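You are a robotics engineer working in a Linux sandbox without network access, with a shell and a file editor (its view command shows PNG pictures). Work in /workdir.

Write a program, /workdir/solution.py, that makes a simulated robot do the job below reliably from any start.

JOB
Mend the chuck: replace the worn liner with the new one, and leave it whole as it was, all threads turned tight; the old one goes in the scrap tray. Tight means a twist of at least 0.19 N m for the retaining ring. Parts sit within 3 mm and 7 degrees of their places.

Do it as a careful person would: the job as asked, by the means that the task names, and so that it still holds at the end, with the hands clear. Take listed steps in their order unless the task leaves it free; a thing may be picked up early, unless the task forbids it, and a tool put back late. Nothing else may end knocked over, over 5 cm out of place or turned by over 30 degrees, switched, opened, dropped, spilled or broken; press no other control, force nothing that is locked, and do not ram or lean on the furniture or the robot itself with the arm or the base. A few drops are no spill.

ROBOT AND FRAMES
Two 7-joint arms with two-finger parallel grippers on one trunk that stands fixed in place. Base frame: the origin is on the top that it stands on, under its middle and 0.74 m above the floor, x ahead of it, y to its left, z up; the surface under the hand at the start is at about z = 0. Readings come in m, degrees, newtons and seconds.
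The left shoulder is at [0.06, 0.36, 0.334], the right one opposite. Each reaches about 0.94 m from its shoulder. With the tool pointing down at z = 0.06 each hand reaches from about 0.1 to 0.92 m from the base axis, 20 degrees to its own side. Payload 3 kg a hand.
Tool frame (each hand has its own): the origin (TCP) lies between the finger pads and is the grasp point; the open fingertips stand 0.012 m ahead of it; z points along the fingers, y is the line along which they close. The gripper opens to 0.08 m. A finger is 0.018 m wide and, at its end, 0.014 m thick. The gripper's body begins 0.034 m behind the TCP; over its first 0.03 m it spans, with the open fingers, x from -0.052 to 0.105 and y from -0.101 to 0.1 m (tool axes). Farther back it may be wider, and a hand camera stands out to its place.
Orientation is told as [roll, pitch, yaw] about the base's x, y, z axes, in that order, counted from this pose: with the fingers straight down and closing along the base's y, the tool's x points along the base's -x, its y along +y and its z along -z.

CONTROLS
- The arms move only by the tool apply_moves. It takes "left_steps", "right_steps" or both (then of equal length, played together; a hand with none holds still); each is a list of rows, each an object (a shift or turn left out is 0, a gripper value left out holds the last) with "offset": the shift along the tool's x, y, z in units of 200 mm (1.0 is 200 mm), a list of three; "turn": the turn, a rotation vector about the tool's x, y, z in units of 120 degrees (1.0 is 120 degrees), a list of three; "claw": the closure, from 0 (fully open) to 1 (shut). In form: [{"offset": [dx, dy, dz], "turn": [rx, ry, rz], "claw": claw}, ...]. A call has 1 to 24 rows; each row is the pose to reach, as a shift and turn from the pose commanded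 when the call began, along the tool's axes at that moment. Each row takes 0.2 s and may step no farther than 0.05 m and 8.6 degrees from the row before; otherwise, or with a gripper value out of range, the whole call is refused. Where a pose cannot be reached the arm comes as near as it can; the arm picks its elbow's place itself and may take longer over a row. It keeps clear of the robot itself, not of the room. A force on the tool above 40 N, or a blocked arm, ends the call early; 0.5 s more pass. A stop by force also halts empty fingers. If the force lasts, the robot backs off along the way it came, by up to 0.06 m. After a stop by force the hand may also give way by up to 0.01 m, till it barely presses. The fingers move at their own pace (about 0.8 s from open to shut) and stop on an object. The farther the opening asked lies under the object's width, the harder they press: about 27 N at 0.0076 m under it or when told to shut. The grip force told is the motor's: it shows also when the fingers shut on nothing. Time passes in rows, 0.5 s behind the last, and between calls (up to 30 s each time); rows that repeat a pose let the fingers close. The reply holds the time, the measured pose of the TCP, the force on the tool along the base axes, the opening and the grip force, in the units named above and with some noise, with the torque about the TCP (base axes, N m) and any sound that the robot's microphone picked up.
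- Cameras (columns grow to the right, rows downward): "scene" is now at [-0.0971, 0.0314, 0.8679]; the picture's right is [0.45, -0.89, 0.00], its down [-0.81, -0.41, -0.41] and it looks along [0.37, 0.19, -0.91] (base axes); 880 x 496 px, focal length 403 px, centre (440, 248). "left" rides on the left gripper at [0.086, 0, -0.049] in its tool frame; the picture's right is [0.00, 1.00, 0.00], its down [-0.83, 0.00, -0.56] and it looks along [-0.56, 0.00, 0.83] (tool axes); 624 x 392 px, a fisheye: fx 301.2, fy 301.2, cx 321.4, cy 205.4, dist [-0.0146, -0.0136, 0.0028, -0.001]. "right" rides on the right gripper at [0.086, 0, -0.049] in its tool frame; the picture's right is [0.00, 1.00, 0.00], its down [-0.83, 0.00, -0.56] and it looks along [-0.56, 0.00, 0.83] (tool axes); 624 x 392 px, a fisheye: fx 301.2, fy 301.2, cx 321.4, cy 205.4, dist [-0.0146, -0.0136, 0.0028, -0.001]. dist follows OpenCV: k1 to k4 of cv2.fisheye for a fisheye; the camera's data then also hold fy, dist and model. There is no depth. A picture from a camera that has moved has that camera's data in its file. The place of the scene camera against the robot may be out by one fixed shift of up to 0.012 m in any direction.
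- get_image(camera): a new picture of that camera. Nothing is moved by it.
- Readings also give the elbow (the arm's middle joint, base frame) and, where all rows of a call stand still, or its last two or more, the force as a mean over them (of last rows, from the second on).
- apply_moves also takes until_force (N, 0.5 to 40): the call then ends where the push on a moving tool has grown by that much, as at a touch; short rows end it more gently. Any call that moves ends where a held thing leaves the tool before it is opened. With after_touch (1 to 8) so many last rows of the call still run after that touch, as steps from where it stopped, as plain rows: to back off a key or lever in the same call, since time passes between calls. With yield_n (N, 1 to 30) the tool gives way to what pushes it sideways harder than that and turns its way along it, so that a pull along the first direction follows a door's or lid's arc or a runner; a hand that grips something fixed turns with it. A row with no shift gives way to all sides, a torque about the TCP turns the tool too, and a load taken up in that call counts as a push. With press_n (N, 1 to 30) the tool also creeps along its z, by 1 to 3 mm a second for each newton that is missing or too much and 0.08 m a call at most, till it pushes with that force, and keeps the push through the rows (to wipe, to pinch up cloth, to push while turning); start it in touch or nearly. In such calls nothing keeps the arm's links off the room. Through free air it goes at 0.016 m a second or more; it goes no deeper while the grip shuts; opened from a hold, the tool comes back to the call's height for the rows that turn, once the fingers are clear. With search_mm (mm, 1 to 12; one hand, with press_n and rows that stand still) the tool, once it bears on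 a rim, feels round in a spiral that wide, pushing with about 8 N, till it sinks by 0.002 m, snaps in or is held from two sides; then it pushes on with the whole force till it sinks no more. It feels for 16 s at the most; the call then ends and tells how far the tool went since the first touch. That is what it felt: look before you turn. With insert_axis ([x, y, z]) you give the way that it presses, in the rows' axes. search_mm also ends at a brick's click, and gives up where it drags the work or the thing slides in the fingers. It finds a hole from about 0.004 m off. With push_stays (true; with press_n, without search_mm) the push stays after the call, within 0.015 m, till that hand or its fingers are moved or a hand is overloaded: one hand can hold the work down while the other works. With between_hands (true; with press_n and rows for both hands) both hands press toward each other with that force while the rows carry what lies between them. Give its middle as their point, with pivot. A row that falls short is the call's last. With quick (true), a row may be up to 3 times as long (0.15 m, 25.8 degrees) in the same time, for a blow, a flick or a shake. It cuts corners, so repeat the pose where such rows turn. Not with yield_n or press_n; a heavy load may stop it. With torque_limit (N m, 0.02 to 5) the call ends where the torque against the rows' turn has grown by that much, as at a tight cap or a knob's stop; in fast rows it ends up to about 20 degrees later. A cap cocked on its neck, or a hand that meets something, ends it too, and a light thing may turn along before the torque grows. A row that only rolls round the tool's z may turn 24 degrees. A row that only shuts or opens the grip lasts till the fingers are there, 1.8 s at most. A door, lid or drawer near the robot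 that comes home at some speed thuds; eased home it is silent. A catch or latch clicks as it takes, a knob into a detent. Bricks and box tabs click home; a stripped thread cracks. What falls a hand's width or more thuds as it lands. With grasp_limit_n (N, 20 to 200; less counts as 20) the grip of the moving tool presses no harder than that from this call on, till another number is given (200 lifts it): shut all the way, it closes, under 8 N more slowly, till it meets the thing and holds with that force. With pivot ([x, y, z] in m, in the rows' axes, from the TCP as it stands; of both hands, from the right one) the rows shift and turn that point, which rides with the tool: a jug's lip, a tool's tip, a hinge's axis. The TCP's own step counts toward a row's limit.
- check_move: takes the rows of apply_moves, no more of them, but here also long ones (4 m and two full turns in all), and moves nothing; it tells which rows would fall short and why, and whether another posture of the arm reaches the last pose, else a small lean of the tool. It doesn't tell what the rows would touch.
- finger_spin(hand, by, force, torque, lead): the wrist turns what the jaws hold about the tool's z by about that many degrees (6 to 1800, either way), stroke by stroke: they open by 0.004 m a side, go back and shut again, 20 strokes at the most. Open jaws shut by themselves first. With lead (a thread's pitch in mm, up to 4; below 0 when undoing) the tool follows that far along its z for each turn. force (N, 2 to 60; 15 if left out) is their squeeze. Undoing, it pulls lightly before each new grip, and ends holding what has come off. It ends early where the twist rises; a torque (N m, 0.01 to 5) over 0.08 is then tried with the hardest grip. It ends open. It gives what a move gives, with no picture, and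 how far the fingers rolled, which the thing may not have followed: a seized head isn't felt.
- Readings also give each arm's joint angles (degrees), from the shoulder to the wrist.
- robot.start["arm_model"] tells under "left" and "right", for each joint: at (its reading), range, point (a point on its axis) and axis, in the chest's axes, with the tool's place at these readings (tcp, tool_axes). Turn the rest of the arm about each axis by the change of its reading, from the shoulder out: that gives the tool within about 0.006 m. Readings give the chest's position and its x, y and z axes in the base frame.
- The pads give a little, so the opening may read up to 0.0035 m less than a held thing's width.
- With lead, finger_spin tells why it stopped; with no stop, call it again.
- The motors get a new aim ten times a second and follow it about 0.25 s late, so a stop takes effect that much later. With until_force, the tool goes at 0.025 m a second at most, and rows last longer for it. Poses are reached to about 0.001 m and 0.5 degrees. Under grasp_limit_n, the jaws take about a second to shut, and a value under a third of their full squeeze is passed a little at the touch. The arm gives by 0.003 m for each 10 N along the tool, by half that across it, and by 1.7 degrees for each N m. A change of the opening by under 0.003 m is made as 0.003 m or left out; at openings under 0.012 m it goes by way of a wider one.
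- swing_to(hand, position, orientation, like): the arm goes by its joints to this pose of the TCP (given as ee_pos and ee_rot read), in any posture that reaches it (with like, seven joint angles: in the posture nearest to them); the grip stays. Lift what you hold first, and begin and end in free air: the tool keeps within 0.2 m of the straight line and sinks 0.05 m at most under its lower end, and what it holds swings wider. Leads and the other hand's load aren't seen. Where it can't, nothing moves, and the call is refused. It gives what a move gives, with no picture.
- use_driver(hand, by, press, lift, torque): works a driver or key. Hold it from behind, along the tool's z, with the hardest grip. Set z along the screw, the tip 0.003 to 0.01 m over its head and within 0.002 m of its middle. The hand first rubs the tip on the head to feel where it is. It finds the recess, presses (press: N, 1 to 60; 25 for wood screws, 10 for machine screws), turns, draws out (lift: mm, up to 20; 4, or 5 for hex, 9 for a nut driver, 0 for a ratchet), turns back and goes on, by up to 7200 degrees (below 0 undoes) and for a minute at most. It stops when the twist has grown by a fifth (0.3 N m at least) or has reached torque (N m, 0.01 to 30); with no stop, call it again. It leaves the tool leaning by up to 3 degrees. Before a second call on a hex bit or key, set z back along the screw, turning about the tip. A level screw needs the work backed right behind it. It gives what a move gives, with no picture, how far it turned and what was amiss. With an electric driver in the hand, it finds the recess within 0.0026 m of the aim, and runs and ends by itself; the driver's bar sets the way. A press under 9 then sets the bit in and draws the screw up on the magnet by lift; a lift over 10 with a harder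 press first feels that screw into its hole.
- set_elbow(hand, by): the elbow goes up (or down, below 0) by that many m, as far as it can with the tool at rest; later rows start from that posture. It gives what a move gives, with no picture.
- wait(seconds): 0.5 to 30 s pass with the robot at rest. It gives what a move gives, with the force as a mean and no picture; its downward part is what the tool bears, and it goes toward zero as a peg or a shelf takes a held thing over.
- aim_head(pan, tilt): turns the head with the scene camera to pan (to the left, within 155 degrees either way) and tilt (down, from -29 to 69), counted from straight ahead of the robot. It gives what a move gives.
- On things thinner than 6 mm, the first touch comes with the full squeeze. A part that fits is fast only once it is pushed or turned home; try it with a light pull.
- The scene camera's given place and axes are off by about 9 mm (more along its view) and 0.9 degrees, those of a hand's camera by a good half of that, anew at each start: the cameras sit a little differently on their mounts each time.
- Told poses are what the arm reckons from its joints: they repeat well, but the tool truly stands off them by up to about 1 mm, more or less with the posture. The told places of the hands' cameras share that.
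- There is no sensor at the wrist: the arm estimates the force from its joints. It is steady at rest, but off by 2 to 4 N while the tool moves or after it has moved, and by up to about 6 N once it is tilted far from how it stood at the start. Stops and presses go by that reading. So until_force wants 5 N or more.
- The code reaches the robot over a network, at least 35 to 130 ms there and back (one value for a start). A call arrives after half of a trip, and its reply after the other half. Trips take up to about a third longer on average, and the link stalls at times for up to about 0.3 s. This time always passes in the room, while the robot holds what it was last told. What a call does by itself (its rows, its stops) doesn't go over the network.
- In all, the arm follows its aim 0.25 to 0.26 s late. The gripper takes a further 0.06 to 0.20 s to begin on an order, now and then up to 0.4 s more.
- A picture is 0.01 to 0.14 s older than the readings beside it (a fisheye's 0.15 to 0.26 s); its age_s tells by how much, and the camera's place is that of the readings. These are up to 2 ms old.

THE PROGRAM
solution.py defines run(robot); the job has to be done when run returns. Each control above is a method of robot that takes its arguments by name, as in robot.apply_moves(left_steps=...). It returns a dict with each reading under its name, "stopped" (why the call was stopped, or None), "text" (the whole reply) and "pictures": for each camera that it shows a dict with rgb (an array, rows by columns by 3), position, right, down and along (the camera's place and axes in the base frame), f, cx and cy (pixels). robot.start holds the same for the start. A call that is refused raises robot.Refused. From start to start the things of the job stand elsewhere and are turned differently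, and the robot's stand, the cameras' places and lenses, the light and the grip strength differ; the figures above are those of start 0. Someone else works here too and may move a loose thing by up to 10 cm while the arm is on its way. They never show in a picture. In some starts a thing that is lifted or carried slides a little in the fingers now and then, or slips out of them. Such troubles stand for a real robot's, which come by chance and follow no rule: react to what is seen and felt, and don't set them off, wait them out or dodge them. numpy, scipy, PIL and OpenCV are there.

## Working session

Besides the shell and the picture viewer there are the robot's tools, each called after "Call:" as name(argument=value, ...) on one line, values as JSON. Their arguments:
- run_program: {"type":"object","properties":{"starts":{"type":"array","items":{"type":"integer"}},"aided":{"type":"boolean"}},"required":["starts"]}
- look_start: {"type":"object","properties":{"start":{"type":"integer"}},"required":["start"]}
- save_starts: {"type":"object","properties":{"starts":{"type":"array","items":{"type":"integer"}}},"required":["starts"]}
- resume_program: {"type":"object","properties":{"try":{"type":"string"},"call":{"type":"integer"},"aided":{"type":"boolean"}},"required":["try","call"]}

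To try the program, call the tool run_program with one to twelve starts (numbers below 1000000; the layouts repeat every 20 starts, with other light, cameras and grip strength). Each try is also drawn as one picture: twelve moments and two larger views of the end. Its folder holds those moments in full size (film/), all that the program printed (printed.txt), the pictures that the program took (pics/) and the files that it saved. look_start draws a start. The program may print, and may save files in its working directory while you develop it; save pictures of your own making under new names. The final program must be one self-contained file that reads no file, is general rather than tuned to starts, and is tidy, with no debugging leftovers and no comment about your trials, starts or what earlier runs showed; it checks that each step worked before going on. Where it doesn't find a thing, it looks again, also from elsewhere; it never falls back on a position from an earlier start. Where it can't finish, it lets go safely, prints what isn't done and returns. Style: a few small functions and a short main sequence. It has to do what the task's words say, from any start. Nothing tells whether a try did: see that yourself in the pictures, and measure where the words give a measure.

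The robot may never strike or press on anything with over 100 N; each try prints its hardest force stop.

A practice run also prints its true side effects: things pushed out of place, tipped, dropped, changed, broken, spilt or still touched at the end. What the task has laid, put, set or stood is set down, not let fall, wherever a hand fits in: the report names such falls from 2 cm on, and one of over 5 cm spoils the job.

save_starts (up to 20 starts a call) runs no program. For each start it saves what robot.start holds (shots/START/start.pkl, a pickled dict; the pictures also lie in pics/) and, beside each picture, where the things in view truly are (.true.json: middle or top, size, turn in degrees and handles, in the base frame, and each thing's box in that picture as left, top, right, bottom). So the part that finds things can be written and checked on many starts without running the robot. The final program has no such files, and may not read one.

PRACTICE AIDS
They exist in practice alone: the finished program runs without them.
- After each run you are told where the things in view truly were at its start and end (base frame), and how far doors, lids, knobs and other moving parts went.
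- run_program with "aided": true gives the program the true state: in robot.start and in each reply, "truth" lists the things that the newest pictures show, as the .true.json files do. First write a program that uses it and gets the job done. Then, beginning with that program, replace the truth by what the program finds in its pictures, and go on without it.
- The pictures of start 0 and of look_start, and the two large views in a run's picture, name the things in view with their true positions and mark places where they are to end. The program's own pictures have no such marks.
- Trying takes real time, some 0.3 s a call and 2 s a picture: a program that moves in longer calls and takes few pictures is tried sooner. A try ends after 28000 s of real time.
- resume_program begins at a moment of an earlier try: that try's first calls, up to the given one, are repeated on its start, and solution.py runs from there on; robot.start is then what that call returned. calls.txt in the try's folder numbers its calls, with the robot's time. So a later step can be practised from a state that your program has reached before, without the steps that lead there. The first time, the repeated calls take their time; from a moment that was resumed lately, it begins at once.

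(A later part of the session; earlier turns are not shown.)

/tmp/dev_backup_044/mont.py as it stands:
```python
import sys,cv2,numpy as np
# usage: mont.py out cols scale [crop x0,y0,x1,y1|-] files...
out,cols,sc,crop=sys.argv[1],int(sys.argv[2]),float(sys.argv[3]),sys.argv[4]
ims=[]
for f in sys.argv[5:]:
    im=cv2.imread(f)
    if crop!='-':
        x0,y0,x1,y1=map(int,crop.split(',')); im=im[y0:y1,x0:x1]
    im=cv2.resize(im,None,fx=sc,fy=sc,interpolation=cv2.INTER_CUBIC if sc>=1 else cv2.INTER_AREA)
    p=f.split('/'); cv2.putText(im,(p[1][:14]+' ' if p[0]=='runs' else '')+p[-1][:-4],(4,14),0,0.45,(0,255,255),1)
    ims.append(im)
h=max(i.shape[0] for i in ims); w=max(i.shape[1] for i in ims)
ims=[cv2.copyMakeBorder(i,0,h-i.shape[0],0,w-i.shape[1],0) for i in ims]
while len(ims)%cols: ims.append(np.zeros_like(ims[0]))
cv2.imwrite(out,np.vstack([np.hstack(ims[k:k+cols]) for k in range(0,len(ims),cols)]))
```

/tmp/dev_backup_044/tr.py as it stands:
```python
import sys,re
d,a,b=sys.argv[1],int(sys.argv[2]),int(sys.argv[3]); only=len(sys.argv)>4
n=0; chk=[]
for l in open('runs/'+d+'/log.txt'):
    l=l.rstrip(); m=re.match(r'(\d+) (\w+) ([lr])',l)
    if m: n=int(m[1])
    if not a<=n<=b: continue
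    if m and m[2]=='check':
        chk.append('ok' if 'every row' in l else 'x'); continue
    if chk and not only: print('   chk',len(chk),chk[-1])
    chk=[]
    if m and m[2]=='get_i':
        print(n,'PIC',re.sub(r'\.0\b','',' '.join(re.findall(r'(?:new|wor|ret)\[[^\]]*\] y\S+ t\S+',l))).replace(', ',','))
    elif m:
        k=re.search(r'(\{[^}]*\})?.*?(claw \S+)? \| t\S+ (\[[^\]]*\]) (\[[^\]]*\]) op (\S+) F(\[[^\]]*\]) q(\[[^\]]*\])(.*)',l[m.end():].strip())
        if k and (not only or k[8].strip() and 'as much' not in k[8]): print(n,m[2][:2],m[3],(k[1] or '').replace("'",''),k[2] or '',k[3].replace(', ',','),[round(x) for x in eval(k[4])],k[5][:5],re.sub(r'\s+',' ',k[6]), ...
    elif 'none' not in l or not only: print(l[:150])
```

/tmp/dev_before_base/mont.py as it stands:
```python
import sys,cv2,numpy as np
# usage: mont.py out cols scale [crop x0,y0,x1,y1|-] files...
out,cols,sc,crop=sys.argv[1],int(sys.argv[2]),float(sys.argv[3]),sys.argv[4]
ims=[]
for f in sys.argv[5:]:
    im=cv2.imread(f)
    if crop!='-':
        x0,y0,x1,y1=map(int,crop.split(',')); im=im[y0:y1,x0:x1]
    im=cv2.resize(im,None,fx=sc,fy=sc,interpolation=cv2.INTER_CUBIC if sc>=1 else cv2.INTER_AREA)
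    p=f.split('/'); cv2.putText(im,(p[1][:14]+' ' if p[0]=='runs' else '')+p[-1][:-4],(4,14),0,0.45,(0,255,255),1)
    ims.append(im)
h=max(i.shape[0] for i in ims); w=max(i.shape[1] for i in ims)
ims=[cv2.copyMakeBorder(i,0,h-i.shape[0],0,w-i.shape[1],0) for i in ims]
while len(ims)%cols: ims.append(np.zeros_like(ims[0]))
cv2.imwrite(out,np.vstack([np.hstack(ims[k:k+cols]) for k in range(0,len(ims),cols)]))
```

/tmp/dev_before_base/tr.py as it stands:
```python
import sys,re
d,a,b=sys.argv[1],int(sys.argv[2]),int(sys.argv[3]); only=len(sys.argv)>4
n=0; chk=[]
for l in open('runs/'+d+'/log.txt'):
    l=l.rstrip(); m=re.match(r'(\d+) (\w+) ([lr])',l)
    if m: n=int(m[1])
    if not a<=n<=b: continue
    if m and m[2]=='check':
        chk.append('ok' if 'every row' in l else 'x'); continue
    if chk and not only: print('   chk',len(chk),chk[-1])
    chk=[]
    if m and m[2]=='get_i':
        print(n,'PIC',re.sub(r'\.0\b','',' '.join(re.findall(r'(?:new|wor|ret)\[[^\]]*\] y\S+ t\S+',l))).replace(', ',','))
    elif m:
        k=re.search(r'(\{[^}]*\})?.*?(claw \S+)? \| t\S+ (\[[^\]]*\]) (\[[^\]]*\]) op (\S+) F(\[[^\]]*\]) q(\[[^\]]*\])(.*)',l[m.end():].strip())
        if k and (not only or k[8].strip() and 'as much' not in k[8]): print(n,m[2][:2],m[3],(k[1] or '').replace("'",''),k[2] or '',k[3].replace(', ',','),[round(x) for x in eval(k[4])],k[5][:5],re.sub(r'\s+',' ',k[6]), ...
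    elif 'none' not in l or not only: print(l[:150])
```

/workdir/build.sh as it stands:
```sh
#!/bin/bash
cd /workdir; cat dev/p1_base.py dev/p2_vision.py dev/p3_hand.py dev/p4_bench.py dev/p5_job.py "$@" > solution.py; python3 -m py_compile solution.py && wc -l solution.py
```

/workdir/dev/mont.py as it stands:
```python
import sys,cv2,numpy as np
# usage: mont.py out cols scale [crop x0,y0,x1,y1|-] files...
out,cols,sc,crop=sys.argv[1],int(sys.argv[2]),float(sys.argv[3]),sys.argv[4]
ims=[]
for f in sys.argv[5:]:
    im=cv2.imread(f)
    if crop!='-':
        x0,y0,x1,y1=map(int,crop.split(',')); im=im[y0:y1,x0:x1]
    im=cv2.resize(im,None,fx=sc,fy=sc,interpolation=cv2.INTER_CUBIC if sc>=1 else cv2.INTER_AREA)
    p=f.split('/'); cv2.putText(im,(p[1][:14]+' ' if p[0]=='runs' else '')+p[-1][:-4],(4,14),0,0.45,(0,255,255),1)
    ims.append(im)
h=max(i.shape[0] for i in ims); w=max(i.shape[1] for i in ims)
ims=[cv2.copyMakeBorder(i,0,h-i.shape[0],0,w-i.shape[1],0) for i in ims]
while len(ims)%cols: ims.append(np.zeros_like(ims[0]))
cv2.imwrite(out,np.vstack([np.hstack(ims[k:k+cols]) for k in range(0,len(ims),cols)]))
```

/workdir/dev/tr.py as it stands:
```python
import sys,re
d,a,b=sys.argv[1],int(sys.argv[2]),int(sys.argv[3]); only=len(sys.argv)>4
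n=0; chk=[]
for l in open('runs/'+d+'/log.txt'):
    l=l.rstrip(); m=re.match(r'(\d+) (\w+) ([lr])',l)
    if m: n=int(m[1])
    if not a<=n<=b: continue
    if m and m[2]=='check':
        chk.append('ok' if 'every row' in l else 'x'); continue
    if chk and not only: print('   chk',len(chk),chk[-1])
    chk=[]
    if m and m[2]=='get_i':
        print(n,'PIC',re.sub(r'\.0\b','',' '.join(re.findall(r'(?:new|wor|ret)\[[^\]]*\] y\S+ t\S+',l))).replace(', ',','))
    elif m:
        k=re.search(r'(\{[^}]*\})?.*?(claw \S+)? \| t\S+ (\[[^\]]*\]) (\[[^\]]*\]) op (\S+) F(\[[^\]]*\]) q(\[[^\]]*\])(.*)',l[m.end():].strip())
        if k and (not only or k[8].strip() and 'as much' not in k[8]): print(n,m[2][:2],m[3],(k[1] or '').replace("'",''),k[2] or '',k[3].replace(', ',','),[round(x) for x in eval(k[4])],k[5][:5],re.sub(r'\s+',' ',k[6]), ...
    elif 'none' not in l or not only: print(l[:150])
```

Call:
run_program(starts=[316,320,322,324,328,331,333,335], aided=true)

```text
start 316: the program ran to its end; ended at 896 s after 551 calls; force stops 0; side effects: cc ring on the floor; picture: runs/050_start316/film.png
truly, at the start (base frame, m): new liner middle [0.39, 0.084, 0.013], turned 18.0 degrees; retaining ring middle [0.33, 0.01, 0.077], turned -90.0 degrees; worn liner middle [0.33, 0.01, 0.073], turned -90.0 degrees; scrap tray top [0.277, 0.239, 0.004], turned -123.0 degrees; leaflet middle [0.552, -0.006, 0.133], turned -97.0 degrees; scrap tray middle [0.277, 0.239, 0.014], turned -123.0 degrees; waiting bin middle [0.64, 0.56, 0.038], turned -87.0 degrees
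truly, at the end (base frame, m): new liner middle [0.33, 0.01, 0.073], turned -90.0 degrees; worn liner middle [0.283, 0.233, 0.017], turned -85.0 degrees; scrap tray top [0.277, 0.239, 0.004], turned -123.0 degrees
take_ring_off: DROP ring @87
scrap_worn_liner: DROP worn liner @126
fit_new_liner: DROP new liner @167
screw_ring_on: DROP ring @256
screw_ring_on: the ring is nowhere to be seen @314
screw_ring_on: the ring is nowhere to be seen @372
screw_ring_on: the ring is nowhere to be seen @430
screw_ring_on: the ring is nowhere to be seen @488
screw_ring_on: the ring is nowhere to be seen @546
not done: screw_ring_on @551

start 320: the program ran to its end; ended at 690 s after 455 calls; force stops 0; side effects: none; picture: runs/050_start320/film.png
truly, at the start (base frame, m): new liner middle [0.175, 0.049, 0.013], turned 94.0 degrees; retaining ring middle [0.33, 0.06, 0.077], turned -90.0 degrees; worn liner middle [0.33, 0.06, 0.073], turned -90.0 degrees; scrap tray top [0.304, 0.318, 0.004], turned -53.0 degrees; leaflet middle [0.555, 0.04, 0.133], turned -97.0 degrees; waiting bin middle [0.64, 0.61, 0.038], turned -87.0 degrees; scrap tray middle [0.304, 0.318, 0.014], turned -53.0 degrees
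truly, at the end (base frame, m): new liner middle [0.33, 0.06, 0.073], turned 90.0 degrees; retaining ring middle [0.33, 0.06, 0.077], turned 113.0 degrees; worn liner middle [0.302, 0.316, 0.017], turned -149.0 degrees; scrap tray top [0.304, 0.319, 0.004], turned -53.0 degrees
fit_new_liner: DROP new liner @128
screw_ring_on: DROP ring @175
screw_ring_on: DROP ring @371
the chuck is mended @455

start 322: the program ran to its end; ended at 767 s after 402 calls; force stops 0; side effects: none; picture: runs/050_start322/film.png
truly, at the start (base frame, m): new liner middle [0.21, -0.113, 0.013], turned -5.0 degrees; retaining ring middle [0.33, -0.09, 0.077], turned -90.0 degrees; worn liner middle [0.33, -0.09, 0.073], turned -90.0 degrees; scrap tray top [0.31, 0.068, 0.004], turned -114.0 degrees; leaflet middle [0.584, 0.033, 0.133], turned -76.0 degrees; scrap tray middle [0.31, 0.068, 0.014], turned -114.0 degrees; waiting bin middle [0.64, 0.46, 0.038], turned -87.0 degrees
truly, at the end (base frame, m): new liner middle [0.33, -0.09, 0.073], turned -89.0 degrees; retaining ring middle [0.33, -0.09, 0.077], turned 169.0 degrees; worn liner middle [0.311, 0.074, 0.017], turned -2.0 degrees; scrap tray top [0.313, 0.068, 0.004], turned -113.0 degrees
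take_ring_off: DROP ring @87
scrap_worn_liner: DROP worn liner @145
fit_new_liner: DROP new liner @203
fit_new_liner: neither hand can get at the new liner @223
fit_new_liner: neither hand can get at the new liner @266
screw_ring_on: DROP ring @364
the chuck is mended @402

start 324: the program ran to its end; ended at 489 s after 245 calls; force stops 0; side effects: none; picture: runs/050_start324/film.png
truly, at the start (base frame, m): new liner middle [0.365, -0.089, 0.013], turned 85.0 degrees; retaining ring middle [0.28, -0.04, 0.077], turned -90.0 degrees; worn liner middle [0.28, -0.04, 0.073], turned -90.0 degrees; scrap tray top [0.185, 0.154, 0.004], turned -77.0 degrees; waiting bin middle [0.59, 0.51, 0.038], turned -87.0 degrees; leaflet middle [0.551, 0.02, 0.133], turned -93.0 degrees; serviced bin middle [0.582, -0.58, 0.038], turned -92.0 degrees
truly, at the end (base frame, m): new liner middle [0.28, -0.04, 0.073], turned -151.0 degrees; retaining ring middle [0.28, -0.04, 0.077], turned 160.0 degrees; worn liner middle [0.188, 0.179, 0.021], turned 61.0 degrees; scrap tray top [0.186, 0.191, 0.004], turned -89.0 degrees
take_ring_off: DROP ring @80
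take_ring_off: DROP ring @94
scrap_worn_liner: DROP worn liner @118
fit_new_liner: DROP new liner @170
the chuck is mended @245

start 328: the program ran to its end; ended at 676 s after 403 calls; force stops 0; side effects: cc worn is still touched; picture: runs/050_start328/film.png
truly, at the start (base frame, m): new liner middle [0.285, -0.236, 0.013], turned 76.0 degrees; retaining ring middle [0.33, -0.09, 0.077], turned -90.0 degrees; worn liner middle [0.33, -0.09, 0.073], turned -90.0 degrees; scrap tray top [0.222, 0.076, 0.004], turned -70.0 degrees; leaflet middle [0.584, -0.108, 0.133], turned -105.0 degrees; serviced bin middle [0.632, -0.63, 0.038], turned -92.0 degrees; scrap tray middle [0.222, 0.076, 0.014], turned -70.0 degrees
truly, at the end (base frame, m): new liner middle [0.285, -0.236, 0.013], turned 76.0 degrees; retaining ring middle [0.367, 0.061, 0.015], turned -48.0 degrees; worn liner middle [0.233, 0.331, 0.199], turned -47.0 degrees; scrap tray top [0.224, 0.074, 0.004], turned -70.0 degrees; scrap tray middle [0.224, 0.074, 0.014], turned -70.0 degrees
scrap_worn_liner: DROP worn liner @116
scrap_worn_liner: the worn liner lies outside the tray @144
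scrap_worn_liner: the worn liner is nowhere to be seen @205
scrap_worn_liner: the worn liner is nowhere to be seen @327
scrap_worn_liner: the worn liner is nowhere to be seen @393
scrap_worn_liner: the right hand was held up: out of reach @400
park: the right hand was held up: out of reach @403
not done: scrap_worn_liner, fit_new_liner, screw_ring_on @403

start 331: the program ran to its end; ended at 563 s after 298 calls; force stops 0; side effects: none; picture: runs/050_start331/film.png
truly, at the start (base frame, m): new liner middle [0.312, -0.107, 0.013], turned 104.0 degrees; retaining ring middle [0.33, 0.01, 0.077], turned -90.0 degrees; worn liner middle [0.33, 0.01, 0.073], turned -90.0 degrees; scrap tray top [0.256, 0.267, 0.004], turned -124.0 degrees; leaflet middle [0.556, -0.019, 0.133], turned -86.0 degrees; waiting bin middle [0.64, 0.56, 0.038], turned -87.0 degrees; scrap tray middle [0.256, 0.267, 0.014], turned -124.0 degrees
truly, at the end (base frame, m): new liner middle [0.33, 0.01, 0.073], turned 90.0 degrees; retaining ring middle [0.33, 0.01, 0.077], turned -161.0 degrees; worn liner middle [0.265, 0.271, 0.017], turned -93.0 degrees; scrap tray top [0.254, 0.269, 0.004], turned -125.0 degrees
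take_ring_off: DROP ring @80
take_ring_off: DROP ring @112
scrap_worn_liner: DROP worn liner @132
screw_ring_on: the fingers met something on their way to the ring @238
the chuck is mended @298

start 333: the program ran to its end; ended at 508 s after 254 calls; force stops 0; side effects: none; picture: runs/050_start333/film.png
truly, at the start (base frame, m): new liner middle [0.301, 0.032, 0.013], turned 59.0 degrees; retaining ring middle [0.23, -0.04, 0.077], turned -90.0 degrees; worn liner middle [0.23, -0.04, 0.073], turned -90.0 degrees; scrap tray top [0.209, 0.212, 0.004], turned -73.0 degrees; leaflet middle [0.497, -0.006, 0.133], turned -105.0 degrees; waiting bin middle [0.54, 0.51, 0.038], turned -87.0 degrees
truly, at the end (base frame, m): new liner middle [0.23, -0.04, 0.073], turned -89.0 degrees; retaining ring middle [0.23, -0.04, 0.077], turned -40.0 degrees; worn liner middle [0.212, 0.213, 0.017], turned -30.0 degrees; scrap tray top [0.209, 0.212, 0.004], turned -73.0 degrees
take_ring_off: DROP ring @80
take_ring_off: DROP ring @106
fit_new_liner: DROP new liner @183
the chuck is mended @254

start 335: the program ran to its end; ended at 709 s after 391 calls; force stops 0; side effects: none; picture: runs/050_start335/film.png
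truly, at the start (base frame, m): new liner middle [0.222, -0.048, 0.013], turned -31.0 degrees; retaining ring middle [0.33, -0.09, 0.077], turned -90.0 degrees; worn liner middle [0.33, -0.09, 0.073], turned -90.0 degrees; scrap tray top [0.255, 0.159, 0.004], turned -73.0 degrees; leaflet middle [0.59, 0.003, 0.133], turned -98.0 degrees; waiting bin middle [0.64, 0.46, 0.038], turned -87.0 degrees
truly, at the end (base frame, m): new liner middle [0.33, -0.09, 0.073], turned -30.0 degrees; retaining ring middle [0.33, -0.09, 0.077], turned 70.0 degrees; worn liner middle [0.256, 0.157, 0.017], turned -30.0 degrees; scrap tray top [0.255, 0.159, 0.004], turned -73.0 degrees
take_ring_off: DROP ring @87
scrap_worn_liner: DROP worn liner @112
screw_ring_on: neither hand can get at the ring @197
screw_ring_on: DROP ring @300
the chuck is mended @391
```

```bash
cd /workdir; python3 dev/tr.py 050_start328 114 148 | grep -v "chk" | cut -c1-190; ls runs/050_start328/pics/*.png | xargs -n1 basename | sed -n 12,26p | tr '\n' ' '; echo; python3 dev/tr.py 050_start324 116 150 | grep -v "chk" | cut -c1-150
```

```text
114 ap r {until_force: 15}  [0.3301,-0.0898,0.1088] [0, 0, 120] 0.023 [ 1 1 -2] [ 43 1 2 159 1 20 -76] 
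116 ap r  claw 0.00 [0.3006,-0.0452,0.1228] [0, 0, 137] 0.080 [ 2 1 -1] [ 46 0 6 157 0 23 -84] 
## scrap_worn_liner: DROP worn liner
117 ap r  claw 0.03 [0.3009,-0.0455,0.1229] [0, 0, 137] 0.080 [ 2 1 -1] [ 46 0 6 157 1 23 -85] 
119 ap r   [0.2232,0.0732,0.1208] [0, 0, 114] 0.080 [2 1 0] [ 62 9 7 145 -2 26 -44] 
120 PIC new[0.285,-0.236,0.013] y76 t0 ret[0.367,0.061,0.015] y-48 t0 wor[0.331,-0.09,0.084] y-111 t60
   LOOK scrap tray [0.225  0.0735 0.014 ] yaw109.6 lean0 moved 0.4
122 ap r   [0.2998,-0.0452,0.1204] [0, 0, 98] 0.080 [ 2 0 -1] [ 52 0 1 157 1 22 -46] 
123 PIC new[0.285,-0.236,0.013] y76 t0 ret[0.367,0.061,0.015] y-48 t0 wor[0.331,-0.09,0.084] y-111 t60
   LOOK worn liner [ 0.3299 -0.0918  0.0867] yaw37.3 lean17 moved 92.0
125 ap r  claw 0.26 [0.2996,-0.0451,0.1203] [0, 0, 98] 0.058 [ 2 0 -1] [ 52 0 1 157 1 22 -46] 
126 ap r   [0.3301,-0.0923,0.1517] [0, 0, 67] 0.058 [ 1 2 -2] [ 46 -8 -1 160 0 28 -23] 
127 ap r   [0.33,-0.092,0.1515] [0, 0, 68] 0.058 [ 1 2 -2] [ 46 -8 -1 160 0 28 -23] 
128 ap r   [0.33,-0.092,0.1515] [0, 0, 68] 0.058 [ 1 2 -2] [ 46 -8 -1 160 0 28 -23] 
129 ap r {until_force: 9}  [0.3296,-0.0911,0.0971] [0, 0, 68] 0.058 [ 2 2 -1] [ 46 3 -1 160 1 18 -23] 
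130 ap r  claw 1.00 [0.3295,-0.0912,0.097] [0, 0, 68] 0.018 [2 2 0] [ 46 3 -1 160 1 18 -23] 
131 ap r {until_force: 15}  [0.3294,-0.0915,0.1167] [0, 0, 68] 0.018 [ 3 2 -1] [ 46 -1 -1 160 1 21 -23] 
133 ap r   [0.2239,0.0738,0.0687] [0, 0, 30] 0.018 [2 2 1] [ 68 17 2 144 -1 19 40] 
134 PIC new[0.285,-0.236,0.013] y76 t0 ret[0.367,0.061,0.015] y-48 t0 wor[0.228,0.065,0.061] y-135 t59
   LOOK ring none
   LOOK new liner none
   LOOK scrap tray [0.2239 0.0756 0.014 ] yaw109.7 lean0 moved 2.3
136 ap r   [0.2228,0.0758,0.0686] [0, 0, 30] 0.018 [ 2 2 -1] [ 68 17 2 144 -1 19 40] 
137 ap r {until_force: 5}  [0.2229,0.0761,0.0333] [0, 0, 30] 0.018 [ 2 1 -2] [ 68 23 1 142 -2 14 40]  STOP 14 (right hand): F changed by as much as was asked
138 ap r  claw 0.26 [0.2229,0.0762,0.0333] [0, 0, 30] 0.059 [ 2 1 -1] [ 68 23 1 142 -2 14 40] 
140 ap r   [0.2224,0.0761,0.12] [0, 0, 114] 0.059 [ 2 1 -1] [ 46 10 23 144 -8 27 -39] 
141 PIC new[0.285,-0.236,0.013] y76 t0 ret[0.367,0.061,0.015] y-48 t0 wor[0.25,0.089,0.113] y-51 t59
   LOOK scrap tray [0.2264 0.0715 0.014 ] yaw109.4 lean0 moved 4.7
143 ap r   [0.2214,0.0761,0.1196] [0, 0, 115] 0.059 [2 2 0] [ 46 10 23 144 -8 27 -39] 
144 PIC new[0.285,-0.236,0.013] y76 t0 ret[0.367,0.061,0.015] y-48 t0 wor[0.249,0.089,0.112] y-51 t59
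   LOOK worn liner [ 0.0894 -0.1361  0.017 ] yaw139.2 lean90 moved 250.4
## scrap_worn_liner: the worn liner lies outside the tray
145 ap r  claw 0.03 [0.2213,0.0761,0.1195] [0, 0, 115] 0.077 [2 2 0] [ 46 10 23 144 -8 27 -39] 
147 ap r   [0.3603,-0.0399,0.3291] [0, 0, 92] 0.077 [ 1 1 -2] [ 35 -19 11 139 4 60 -49] 
111_left.png 119_left.png 128_right.png 131_right.png 147_right.png 150_right.png 163_right.png 171_right.png 174_right.png 184_left.png 187_left.png 191_left.png 197_scene.png 202_left.png 205_left.png 
116 ap r {until_force: 15}  [0.2802,-0.0409,0.1104] [0, 0, 119] 0.023 [ 1 1 -1] [ 55 1 1 159 0 20 -64] 
118 ap r  claw 0.00 [0.2601,0.0086,0.1243] [0, 0, 126] 0.079 [ 0 -1 0] [ 57 3 4 153 0 24 -64] 
## scrap_worn_liner: DROP worn liner
119 ap r  claw 0.03 [0.2602,0.0083,0.1241] [0, 0, 126] 0.079 [-1 -1 -1] [ 57 3 4 153 0 24 -64] 
121 ap r   [0.1885,0.1877,0.1204] [0, 0, 122] 0.079 [0 1 0] [ 71 21 6 125 -4 34 -43] 
122 PIC new[0.365,-0.089,0.013] y85 t0 ret[0.129,0.059,0.015] y-168 t0 wor[0.28,-0.04,0.083] y-121 t69
   LOOK scrap tray [0.1878 0.1886 0.014 ] yaw90.7 lean0 moved 1.5
124 ap r   [0.2603,0.0092,0.1202] [0, 0, 106] 0.079 [ 0 -1 0] [ 60 3 1 153 0 24 -45] 
125 PIC new[0.365,-0.089,0.013] y85 t0 ret[0.129,0.059,0.015] y-168 t0 wor[0.28,-0.04,0.083] y-121 t69
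   LOOK worn liner [ 0.2797 -0.0428  0.087 ] yaw25.8 lean0 moved 92.2
127 ap r  claw 0.26 [0.2602,0.0093,0.1201] [0, 0, 106] 0.058 [ 1 -1 0] [ 60 3 1 153 0 24 -44] 
128 ap r   [0.2798,-0.0427,0.1518] [0, 0, 116] 0.058 [ 0 -1 -1] [ 56 -7 -1 159 0 28 -60] 
129 ap r   [0.2797,-0.0425,0.1517] [0, 0, 116] 0.058 [ 0 -1 -1] [ 56 -7 -1 159 0 28 -60] 
130 ap r   [0.2797,-0.0425,0.1518] [0, 0, 116] 0.058 [ 0 0 -1] [ 56 -7 -1 159 0 28 -60] 
131 ap r {until_force: 9}  [0.2801,-0.0422,0.0973] [0, 0, 116] 0.058 [0 0 0] [ 56 4 -1 159 0 18 -61] 
132 ap r  claw 1.00 [0.2801,-0.0423,0.0972] [0, 0, 116] 0.023 [0 1 0] [ 56 4 -1 159 0 18 -61] 
133 ap r {until_force: 15}  [0.2798,-0.0423,0.1173] [0, 0, 116] 0.023 [-1 1 -1] [ 56 0 -1 159 0 21 -60] 
135 ap r   [0.188,0.1888,0.0639] [0, 0, 150] 0.023 [ 1 -1 -1] [ 72 29 5 124 -5 28 -70] 
136 PIC new[0.365,-0.089,0.013] y85 t0 ret[0.129,0.059,0.015] y-168 t0 wor[0.185,0.19,0.05] y-89 t70
   LOOK ring none
   LOOK new liner none
   LOOK scrap tray [0.1889 0.1893 0.014 ] yaw90.8 lean0 moved 1.3
138 ap r   [0.1895,0.19,0.064] [0, 0, 150] 0.023 [ 1 -1 -2] [ 72 29 5 124 -5 28 -70] 
139 ap r {until_force: 5}  [0.1896,0.1906,0.0407] [0, 0, 150] 0.023 [0 0 0] [ 72 32 5 123 -6 25 -69]  STOP 10 (right hand): F changed by as much as wa
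140 ap r {until_force: 7}  [0.1896,0.1907,0.0407] [0, 0, 150] 0.023 [ 0 0 -1] [ 71 32 5 122 -6 25 -69]  STOP 3 (right hand): F changed by as much as w
141 ap r  claw 0.26 [0.1896,0.1906,0.0406] [0, 0, 150] 0.059 [ 0 0 -1] [ 71 32 5 122 -6 25 -69] 
143 ap r   [0.1902,0.19,0.1193] [0, 0, 122] 0.059 [1 0 0] [ 75 22 2 124 -1 34 -44] 
144 PIC new[0.365,-0.089,0.013] y85 t0 ret[0.129,0.059,0.015] y-168 t0 wor[0.188,0.179,0.021] y61 t90
   LOOK scrap tray [0.1875 0.1894 0.014 ] yaw90.6 lean0 moved 1.4
146 ap r   [0.1909,0.191,0.1193] [0, 0, 122] 0.059 [ 0 0 -1] [ 75 22 2 124 -1 34 -44] 
147 PIC new[0.365,-0.089,0.013] y85 t0 ret[0.129,0.059,0.015] y-168 t0 wor[0.188,0.179,0.021] y61 t90
   LOOK worn liner [0.1887 0.1782 0.021 ] yaw158.1 lean90 moved 15.7
149 ap r   [0.3096,0.0097,0.2772] [0, 0, 101] 0.059 [ 0 0 -2] [ 65 -14 -9 142 -3 51 -43] 
150 ap r   [0.3098,0.0091,0.3296] [0, 0, 101] 0.059 [0 1 0] [ 65 -18 -8 138 -3 59 -42] 
```

```bash
cd /workdir && ./build.sh && cp solution.py dev/final_candidate2.py && diff dev/final_candidate1.py solution.py; grep -c "DROP\|_Log\|pickle" solution.py; awk 'length>120' solution.py | wc -l
```

```text
877 solution.py
682a683
>         alike = part.R[:, 2] @ axes[:, 2]
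685c686
<         elif moved < 0.005 and abs(part.R[:, 2] @ axes[:, 2]) > 0.97:
---
>         elif moved < 0.005 and (alike if part is self.ring else abs(alike)) > 0.97:
0
0
```

Call:
run_program(starts=[340,341,342,343,344,345,346,347,348,349])

```text
start 340: the program ran to its end; ended at 370 s after 176 calls; force stops 0; side effects: none; picture: runs/051_start340/film.png
truly, at the start (base frame, m): new liner middle [0.175, 0.049, 0.013], turned 94.0 degrees; retaining ring middle [0.33, 0.06, 0.077], turned -90.0 degrees; worn liner middle [0.33, 0.06, 0.073], turned -90.0 degrees; scrap tray top [0.304, 0.318, 0.004], turned -53.0 degrees; leaflet middle [0.555, 0.04, 0.133], turned -97.0 degrees; waiting bin middle [0.64, 0.61, 0.038], turned -87.0 degrees; scrap tray middle [0.304, 0.318, 0.014], turned -53.0 degrees
truly, at the end (base frame, m): new liner middle [0.33, 0.06, 0.073], turned 91.0 degrees; retaining ring middle [0.33, 0.06, 0.077], turned -87.0 degrees; worn liner middle [0.304, 0.318, 0.017], turned -149.0 degrees; scrap tray top [0.304, 0.319, 0.004], turned -53.0 degrees
the chuck is mended

start 341: the program ran to its end; ended at 386 s after 187 calls; force stops 0; side effects: none; picture: runs/051_start341/film.png
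truly, at the start (base frame, m): new liner middle [0.231, -0.244, 0.013], turned 7.0 degrees; retaining ring middle [0.18, -0.04, 0.077], turned -90.0 degrees; worn liner middle [0.18, -0.04, 0.073], turned -90.0 degrees; scrap tray top [0.177, 0.135, 0.004], turned -61.0 degrees; leaflet middle [0.448, 0.053, 0.133], turned -91.0 degrees; serviced bin middle [0.482, -0.58, 0.038], turned -92.0 degrees
truly, at the end (base frame, m): new liner middle [0.18, -0.04, 0.073], turned 30.0 degrees; retaining ring middle [0.18, -0.04, 0.077], turned -88.0 degrees; worn liner middle [0.179, 0.136, 0.017], turned -30.0 degrees; scrap tray top [0.177, 0.135, 0.004], turned -61.0 degrees
the chuck is mended

start 342: the program ran to its end; ended at 405 s after 192 calls; force stops 1, the hardest at 40 N; side effects: none; picture: runs/051_start342/film.png
truly, at the start (base frame, m): new liner middle [0.21, -0.113, 0.013], turned -5.0 degrees; retaining ring middle [0.33, -0.09, 0.077], turned -90.0 degrees; worn liner middle [0.33, -0.09, 0.073], turned -90.0 degrees; scrap tray top [0.31, 0.068, 0.004], turned -114.0 degrees; leaflet middle [0.584, 0.034, 0.133], turned -76.0 degrees; serviced bin middle [0.632, -0.63, 0.038], turned -92.0 degrees; scrap tray middle [0.31, 0.068, 0.014], turned -114.0 degrees
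truly, at the end (base frame, m): new liner middle [0.33, -0.09, 0.073], turned -30.0 degrees; retaining ring middle [0.33, -0.09, 0.077], turned -78.0 degrees; worn liner middle [0.309, 0.068, 0.017], turned -1.0 degrees; scrap tray top [0.31, 0.068, 0.004], turned -114.0 degrees
the chuck is mended

start 343: the program ran to its end; ended at 386 s after 189 calls; force stops 0; side effects: none; picture: runs/051_start343/film.png
truly, at the start (base frame, m): new liner middle [0.184, -0.154, 0.013], turned -124.0 degrees; retaining ring middle [0.28, -0.09, 0.077], turned -90.0 degrees; worn liner middle [0.28, -0.09, 0.073], turned -90.0 degrees; scrap tray top [0.194, 0.07, 0.004], turned -95.0 degrees; leaflet middle [0.571, -0.133, 0.133], turned -85.0 degrees; serviced bin middle [0.582, -0.63, 0.038], turned -92.0 degrees
truly, at the end (base frame, m): new liner middle [0.28, -0.09, 0.073], turned -149.0 degrees; retaining ring middle [0.28, -0.09, 0.077], turned -98.0 degrees; worn liner middle [0.197, 0.069, 0.017], turned -60.0 degrees; scrap tray top [0.194, 0.07, 0.004], turned -95.0 degrees
the chuck is mended

start 344: the program ran to its end; ended at 396 s after 194 calls; force stops 0; side effects: none; picture: runs/051_start344/film.png
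truly, at the start (base frame, m): new liner middle [0.365, -0.089, 0.013], turned 85.0 degrees; retaining ring middle [0.28, -0.04, 0.077], turned -90.0 degrees; worn liner middle [0.28, -0.04, 0.073], turned -90.0 degrees; scrap tray top [0.185, 0.154, 0.004], turned -77.0 degrees; leaflet middle [0.551, 0.02, 0.133], turned -93.0 degrees; waiting bin middle [0.59, 0.51, 0.038], turned -87.0 degrees; serviced bin middle [0.582, -0.58, 0.038], turned -92.0 degrees
truly, at the end (base frame, m): new liner middle [0.28, -0.04, 0.073], turned 90.0 degrees; retaining ring middle [0.28, -0.04, 0.077], turned -71.0 degrees; worn liner middle [0.188, 0.154, 0.017], turned -30.0 degrees; scrap tray top [0.185, 0.155, 0.004], turned -77.0 degrees
the chuck is mended

start 345: the program ran to its end; ended at 370 s after 176 calls; force stops 0; side effects: none; picture: runs/051_start345/film.png
truly, at the start (base frame, m): new liner middle [0.326, -0.04, 0.013], turned 93.0 degrees; retaining ring middle [0.28, -0.14, 0.077], turned -90.0 degrees; worn liner middle [0.28, -0.14, 0.073], turned -90.0 degrees; scrap tray top [0.13, -0.102, 0.004], turned -103.0 degrees; leaflet middle [0.526, -0.237, 0.133], turned -109.0 degrees; serviced bin middle [0.582, -0.68, 0.038], turned -92.0 degrees
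truly, at the end (base frame, m): new liner middle [0.28, -0.14, 0.073], turned 90.0 degrees; retaining ring middle [0.28, -0.14, 0.077], turned -108.0 degrees; worn liner middle [0.132, -0.101, 0.017], turned -150.0 degrees; scrap tray top [0.13, -0.102, 0.004], turned -103.0 degrees
the chuck is mended

start 346: the program ran to its end; ended at 397 s after 198 calls; force stops 0; side effects: none; picture: runs/051_start346/film.png
truly, at the start (base frame, m): new liner middle [0.434, -0.053, 0.013], turned 116.0 degrees; retaining ring middle [0.33, -0.09, 0.077], turned -90.0 degrees; worn liner middle [0.33, -0.09, 0.073], turned -90.0 degrees; scrap tray top [0.238, 0.082, 0.004], turned -52.0 degrees; leaflet middle [0.627, -0.071, 0.133], turned -85.0 degrees; waiting bin middle [0.64, 0.46, 0.038], turned -87.0 degrees
truly, at the end (base frame, m): new liner middle [0.33, -0.09, 0.073], turned 149.0 degrees; retaining ring middle [0.33, -0.09, 0.077], turned -147.0 degrees; worn liner middle [0.238, 0.079, 0.017], turned -150.0 degrees; scrap tray top [0.238, 0.082, 0.004], turned -52.0 degrees
screw_ring_on: the ring slipped out of the fingers
the chuck is mended

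start 347: the program ran to its end; ended at 432 s after 254 calls; force stops 0; side effects: none; picture: runs/051_start347/film.png
truly, at the start (base frame, m): new liner middle [0.142, -0.226, 0.013], turned 89.0 degrees; retaining ring middle [0.23, -0.09, 0.077], turned -90.0 degrees; worn liner middle [0.23, -0.09, 0.073], turned -90.0 degrees; scrap tray top [0.255, 0.143, 0.004], turned -114.0 degrees; leaflet middle [0.456, -0.214, 0.133], turned -86.0 degrees; serviced bin middle [0.532, -0.63, 0.038], turned -92.0 degrees; scrap tray middle [0.255, 0.143, 0.014], turned -114.0 degrees
truly, at the end (base frame, m): new liner middle [0.23, -0.09, 0.073], turned 150.0 degrees; retaining ring middle [0.23, -0.09, 0.077], turned -99.0 degrees; worn liner middle [0.258, 0.143, 0.017], turned -60.0 degrees; scrap tray top [0.255, 0.143, 0.004], turned -114.0 degrees
fit_new_liner: the left hand was held up: out of reach
the chuck is mended

start 348: the program ran to its end; ended at 425 s after 193 calls; force stops 1, the hardest at 40 N; side effects: none; picture: runs/051_start348/film.png
truly, at the start (base frame, m): new liner middle [0.285, -0.236, 0.013], turned 76.0 degrees; retaining ring middle [0.33, -0.09, 0.077], turned -90.0 degrees; worn liner middle [0.33, -0.09, 0.073], turned -90.0 degrees; scrap tray top [0.222, 0.076, 0.004], turned -70.0 degrees; leaflet middle [0.584, -0.108, 0.133], turned -105.0 degrees; serviced bin middle [0.632, -0.63, 0.038], turned -92.0 degrees
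truly, at the end (base frame, m): new liner middle [0.33, -0.09, 0.073], turned 90.0 degrees; retaining ring middle [0.33, -0.09, 0.077], turned -44.0 degrees; worn liner middle [0.226, 0.076, 0.017], turned -30.0 degrees; scrap tray top [0.223, 0.076, 0.004], turned -70.0 degrees
the chuck is mended

start 349: the program ran to its end; ended at 409 s after 195 calls; force stops 1, the hardest at 40 N; side effects: none; picture: runs/051_start349/film.png
truly, at the start (base frame, m): new liner middle [0.411, -0.063, 0.013], turned 45.0 degrees; retaining ring middle [0.33, -0.09, 0.077], turned -90.0 degrees; worn liner middle [0.33, -0.09, 0.073], turned -90.0 degrees; scrap tray top [0.242, 0.145, 0.004], turned -98.0 degrees; leaflet middle [0.601, 0.005, 0.133], turned -99.0 degrees; scrap tray middle [0.242, 0.145, 0.014], turned -98.0 degrees; waiting bin middle [0.64, 0.46, 0.038], turned -87.0 degrees
truly, at the end (base frame, m): new liner middle [0.33, -0.09, 0.073], turned 30.0 degrees; retaining ring middle [0.33, -0.09, 0.077], turned -71.0 degrees; worn liner middle [0.242, 0.143, 0.017], turned -60.0 degrees; scrap tray top [0.242, 0.145, 0.004], turned -98.0 degrees
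the chuck is mended
```

Call:
run_program(starts=[350,351,352,353,354,355,356,357,358,359])

```text
start 350: the program ran to its end; ended at 379 s after 186 calls; force stops 0; side effects: none; picture: runs/052_start350/film.png
truly, at the start (base frame, m): new liner middle [0.416, -0.13, 0.013], turned -176.0 degrees; retaining ring middle [0.33, -0.14, 0.077], turned -90.0 degrees; worn liner middle [0.33, -0.14, 0.073], turned -90.0 degrees; scrap tray top [0.332, 0.083, 0.004], turned -65.0 degrees; waiting bin middle [0.64, 0.41, 0.038], turned -87.0 degrees; leaflet middle [0.579, -0.18, 0.133], turned -90.0 degrees; scrap tray middle [0.332, 0.083, 0.014], turned -65.0 degrees
truly, at the end (base frame, m): new liner middle [0.33, -0.14, 0.073], turned 150.0 degrees; retaining ring middle [0.33, -0.14, 0.077], turned -89.0 degrees; worn liner middle [0.334, 0.085, 0.017], turned -120.0 degrees; scrap tray top [0.333, 0.083, 0.004], turned -65.0 degrees
the chuck is mended

start 351: the program ran to its end; ended at 397 s after 198 calls; force stops 0; side effects: none; picture: runs/052_start351/film.png
truly, at the start (base frame, m): new liner middle [0.312, -0.107, 0.013], turned 104.0 degrees; retaining ring middle [0.33, 0.01, 0.077], turned -90.0 degrees; worn liner middle [0.33, 0.01, 0.073], turned -90.0 degrees; scrap tray top [0.256, 0.267, 0.004], turned -124.0 degrees; leaflet middle [0.556, -0.019, 0.133], turned -86.0 degrees; scrap tray middle [0.256, 0.267, 0.014], turned -124.0 degrees; waiting bin middle [0.64, 0.56, 0.038], turned -87.0 degrees
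truly, at the end (base frame, m): new liner middle [0.33, 0.01, 0.073], turned 89.0 degrees; retaining ring middle [0.33, 0.01, 0.077], turned -60.0 degrees; worn liner middle [0.257, 0.265, 0.017], turned -90.0 degrees; scrap tray top [0.256, 0.267, 0.004], turned -124.0 degrees
the chuck is mended

start 352: the program ran to its end; ended at 422 s after 210 calls; force stops 0; side effects: none; picture: runs/052_start352/film.png
truly, at the start (base frame, m): new liner middle [0.29, -0.138, 0.013], turned -110.0 degrees; retaining ring middle [0.33, 0.11, 0.077], turned -90.0 degrees; worn liner middle [0.33, 0.11, 0.073], turned -90.0 degrees; scrap tray top [0.238, 0.217, 0.004], turned -72.0 degrees; leaflet middle [0.574, 0.129, 0.133], turned -85.0 degrees; scrap tray middle [0.238, 0.217, 0.014], turned -72.0 degrees
truly, at the end (base frame, m): new liner middle [0.33, 0.11, 0.073], turned -90.0 degrees; retaining ring middle [0.33, 0.11, 0.077], turned -84.0 degrees; worn liner middle [0.241, 0.216, 0.017], turned -29.0 degrees; scrap tray top [0.238, 0.217, 0.004], turned -72.0 degrees
screw_ring_on: the ring does not go onto the chuck
the chuck is mended

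start 353: the program ran to its end; ended at 386 s after 189 calls; force stops 0; side effects: none; picture: runs/052_start353/film.png
truly, at the start (base frame, m): new liner middle [0.301, 0.033, 0.013], turned 59.0 degrees; retaining ring middle [0.23, -0.04, 0.077], turned -90.0 degrees; worn liner middle [0.23, -0.04, 0.073], turned -90.0 degrees; scrap tray top [0.209, 0.212, 0.004], turned -73.0 degrees; leaflet middle [0.497, -0.006, 0.133], turned -105.0 degrees; waiting bin middle [0.54, 0.51, 0.038], turned -87.0 degrees; scrap tray middle [0.209, 0.212, 0.014], turned -73.0 degrees
truly, at the end (base frame, m): new liner middle [0.23, -0.04, 0.073], turned 89.0 degrees; retaining ring middle [0.23, -0.04, 0.077], turned -86.0 degrees; worn liner middle [0.213, 0.213, 0.017], turned -30.0 degrees; scrap tray top [0.209, 0.213, 0.004], turned -73.0 degrees
the chuck is mended

start 354: the program ran to its end; ended at 441 s after 204 calls; force stops 0; side effects: none; picture: runs/052_start354/film.png
truly, at the start (base frame, m): new liner middle [0.271, -0.155, 0.013], turned 140.0 degrees; retaining ring middle [0.33, 0.01, 0.077], turned -90.0 degrees; worn liner middle [0.33, 0.01, 0.073], turned -90.0 degrees; scrap tray top [0.204, 0.199, 0.004], turned -53.0 degrees; leaflet middle [0.582, 0.047, 0.133], turned -79.0 degrees; serviced bin middle [0.632, -0.53, 0.038], turned -92.0 degrees; waiting bin middle [0.64, 0.56, 0.038], turned -87.0 degrees
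truly, at the end (base frame, m): new liner middle [0.33, 0.01, 0.073], turned 150.0 degrees; retaining ring middle [0.33, 0.01, 0.077], turned -123.0 degrees; worn liner middle [0.204, 0.198, 0.017], turned -150.0 degrees; scrap tray top [0.205, 0.2, 0.004], turned -53.0 degrees
the chuck is mended

start 355: the program ran to its end; ended at 390 s after 193 calls; force stops 0; side effects: none; picture: runs/052_start355/film.png
truly, at the start (base frame, m): new liner middle [0.222, -0.048, 0.013], turned -31.0 degrees; retaining ring middle [0.33, -0.09, 0.077], turned -90.0 degrees; worn liner middle [0.33, -0.09, 0.073], turned -90.0 degrees; scrap tray top [0.255, 0.159, 0.004], turned -73.0 degrees; leaflet middle [0.59, 0.003, 0.133], turned -98.0 degrees; waiting bin middle [0.64, 0.46, 0.038], turned -87.0 degrees; scrap tray middle [0.255, 0.159, 0.014], turned -73.0 degrees
truly, at the end (base frame, m): new liner middle [0.33, -0.09, 0.073], turned -29.0 degrees; retaining ring middle [0.33, -0.09, 0.077], turned -69.0 degrees; worn liner middle [0.259, 0.159, 0.017], turned -31.0 degrees; scrap tray top [0.255, 0.159, 0.004], turned -73.0 degrees
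the chuck is mended

start 356: the program ran to its end; ended at 371 s after 183 calls; force stops 0; side effects: none; picture: runs/052_start356/film.png
truly, at the start (base frame, m): new liner middle [0.39, 0.084, 0.013], turned 18.0 degrees; retaining ring middle [0.33, 0.01, 0.077], turned -90.0 degrees; worn liner middle [0.33, 0.01, 0.073], turned -90.0 degrees; scrap tray top [0.277, 0.239, 0.004], turned -123.0 degrees; leaflet middle [0.552, -0.006, 0.133], turned -97.0 degrees; waiting bin middle [0.64, 0.56, 0.038], turned -87.0 degrees; scrap tray middle [0.277, 0.239, 0.014], turned -123.0 degrees
truly, at the end (base frame, m): new liner middle [0.33, 0.01, 0.073], turned 30.0 degrees; retaining ring middle [0.33, 0.01, 0.077], turned -59.0 degrees; worn liner middle [0.277, 0.236, 0.017], turned -89.0 degrees; scrap tray top [0.278, 0.239, 0.004], turned -123.0 degrees
the chuck is mended

start 357: the program ran to its end; ended at 484 s after 275 calls; force stops 0; side effects: none; picture: runs/052_start357/film.png
truly, at the start (base frame, m): new liner middle [0.133, -0.25, 0.013], turned -10.0 degrees; retaining ring middle [0.23, 0.01, 0.077], turned -90.0 degrees; worn liner middle [0.23, 0.01, 0.073], turned -90.0 degrees; scrap tray top [0.221, 0.216, 0.004], turned -102.0 degrees; leaflet middle [0.479, -0.013, 0.133], turned -70.0 degrees; scrap tray middle [0.221, 0.216, 0.014], turned -102.0 degrees; waiting bin middle [0.54, 0.56, 0.038], turned -87.0 degrees; serviced bin middle [0.532, -0.53, 0.038], turned -92.0 degrees
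truly, at the end (base frame, m): new liner middle [0.23, 0.01, 0.073], turned 91.0 degrees; retaining ring middle [0.23, 0.01, 0.077], turned 142.0 degrees; worn liner middle [0.223, 0.215, 0.017], turned -59.0 degrees; scrap tray top [0.222, 0.217, 0.004], turned -102.0 degrees
the chuck is mended

start 358: the program ran to its end; ended at 460 s after 250 calls; force stops 0; side effects: none; picture: runs/052_start358/film.png
truly, at the start (base frame, m): new liner middle [0.281, 0.149, 0.013], turned 7.0 degrees; retaining ring middle [0.33, 0.06, 0.077], turned -90.0 degrees; worn liner middle [0.33, 0.06, 0.073], turned -90.0 degrees; scrap tray top [0.322, 0.281, 0.004], turned -72.0 degrees; leaflet middle [0.584, -0.074, 0.133], turned -83.0 degrees; waiting bin middle [0.64, 0.61, 0.038], turned -87.0 degrees; scrap tray middle [0.322, 0.281, 0.014], turned -72.0 degrees
truly, at the end (base frame, m): new liner middle [0.33, 0.06, 0.073], turned 151.0 degrees; retaining ring middle [0.33, 0.06, 0.077], turned -87.0 degrees; worn liner middle [0.325, 0.282, 0.017], turned -29.0 degrees; scrap tray top [0.322, 0.282, 0.004], turned -72.0 degrees
fit_new_liner: the new liner slipped out of the fingers
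the chuck is mended

start 359: the program ran to its end; ended at 415 s after 197 calls; force stops 0; side effects: none; picture: runs/052_start359/film.png
truly, at the start (base frame, m): new liner middle [0.215, -0.297, 0.013], turned 53.0 degrees; retaining ring middle [0.28, -0.09, 0.077], turned -90.0 degrees; worn liner middle [0.28, -0.09, 0.073], turned -90.0 degrees; scrap tray top [0.155, 0.015, 0.004], turned -104.0 degrees; leaflet middle [0.521, -0.054, 0.133], turned -99.0 degrees; serviced bin middle [0.582, -0.63, 0.038], turned -92.0 degrees
truly, at the end (base frame, m): new liner middle [0.28, -0.09, 0.073], turned 89.0 degrees; retaining ring middle [0.28, -0.09, 0.077], turned -48.0 degrees; worn liner middle [0.158, 0.015, 0.017], turned -150.0 degrees; scrap tray top [0.155, 0.015, 0.004], turned -104.0 degrees
the chuck is mended
```

```bash
cd /workdir; F=""; for d in runs/051_* runs/052_*; do F="$F $(ls $d/pics/*.png | tail -2 | head -1)"; done; python3 dev/mont.py /tmp/a.png 5 0.62 112,20,512,392 $F; cmp solution.py runs/052_start359/solution.py && echo same
```

```text
same
```

View /tmp/a.png

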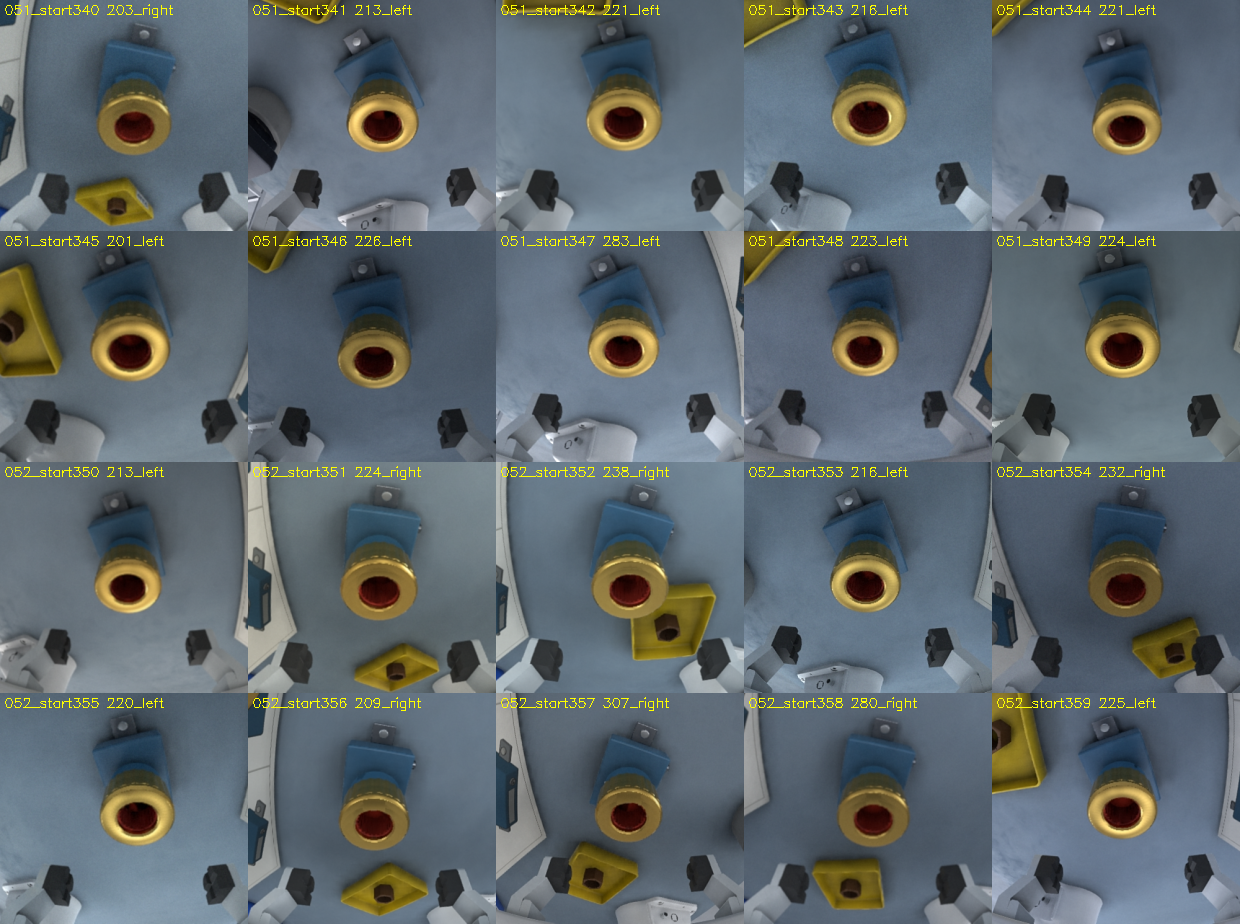

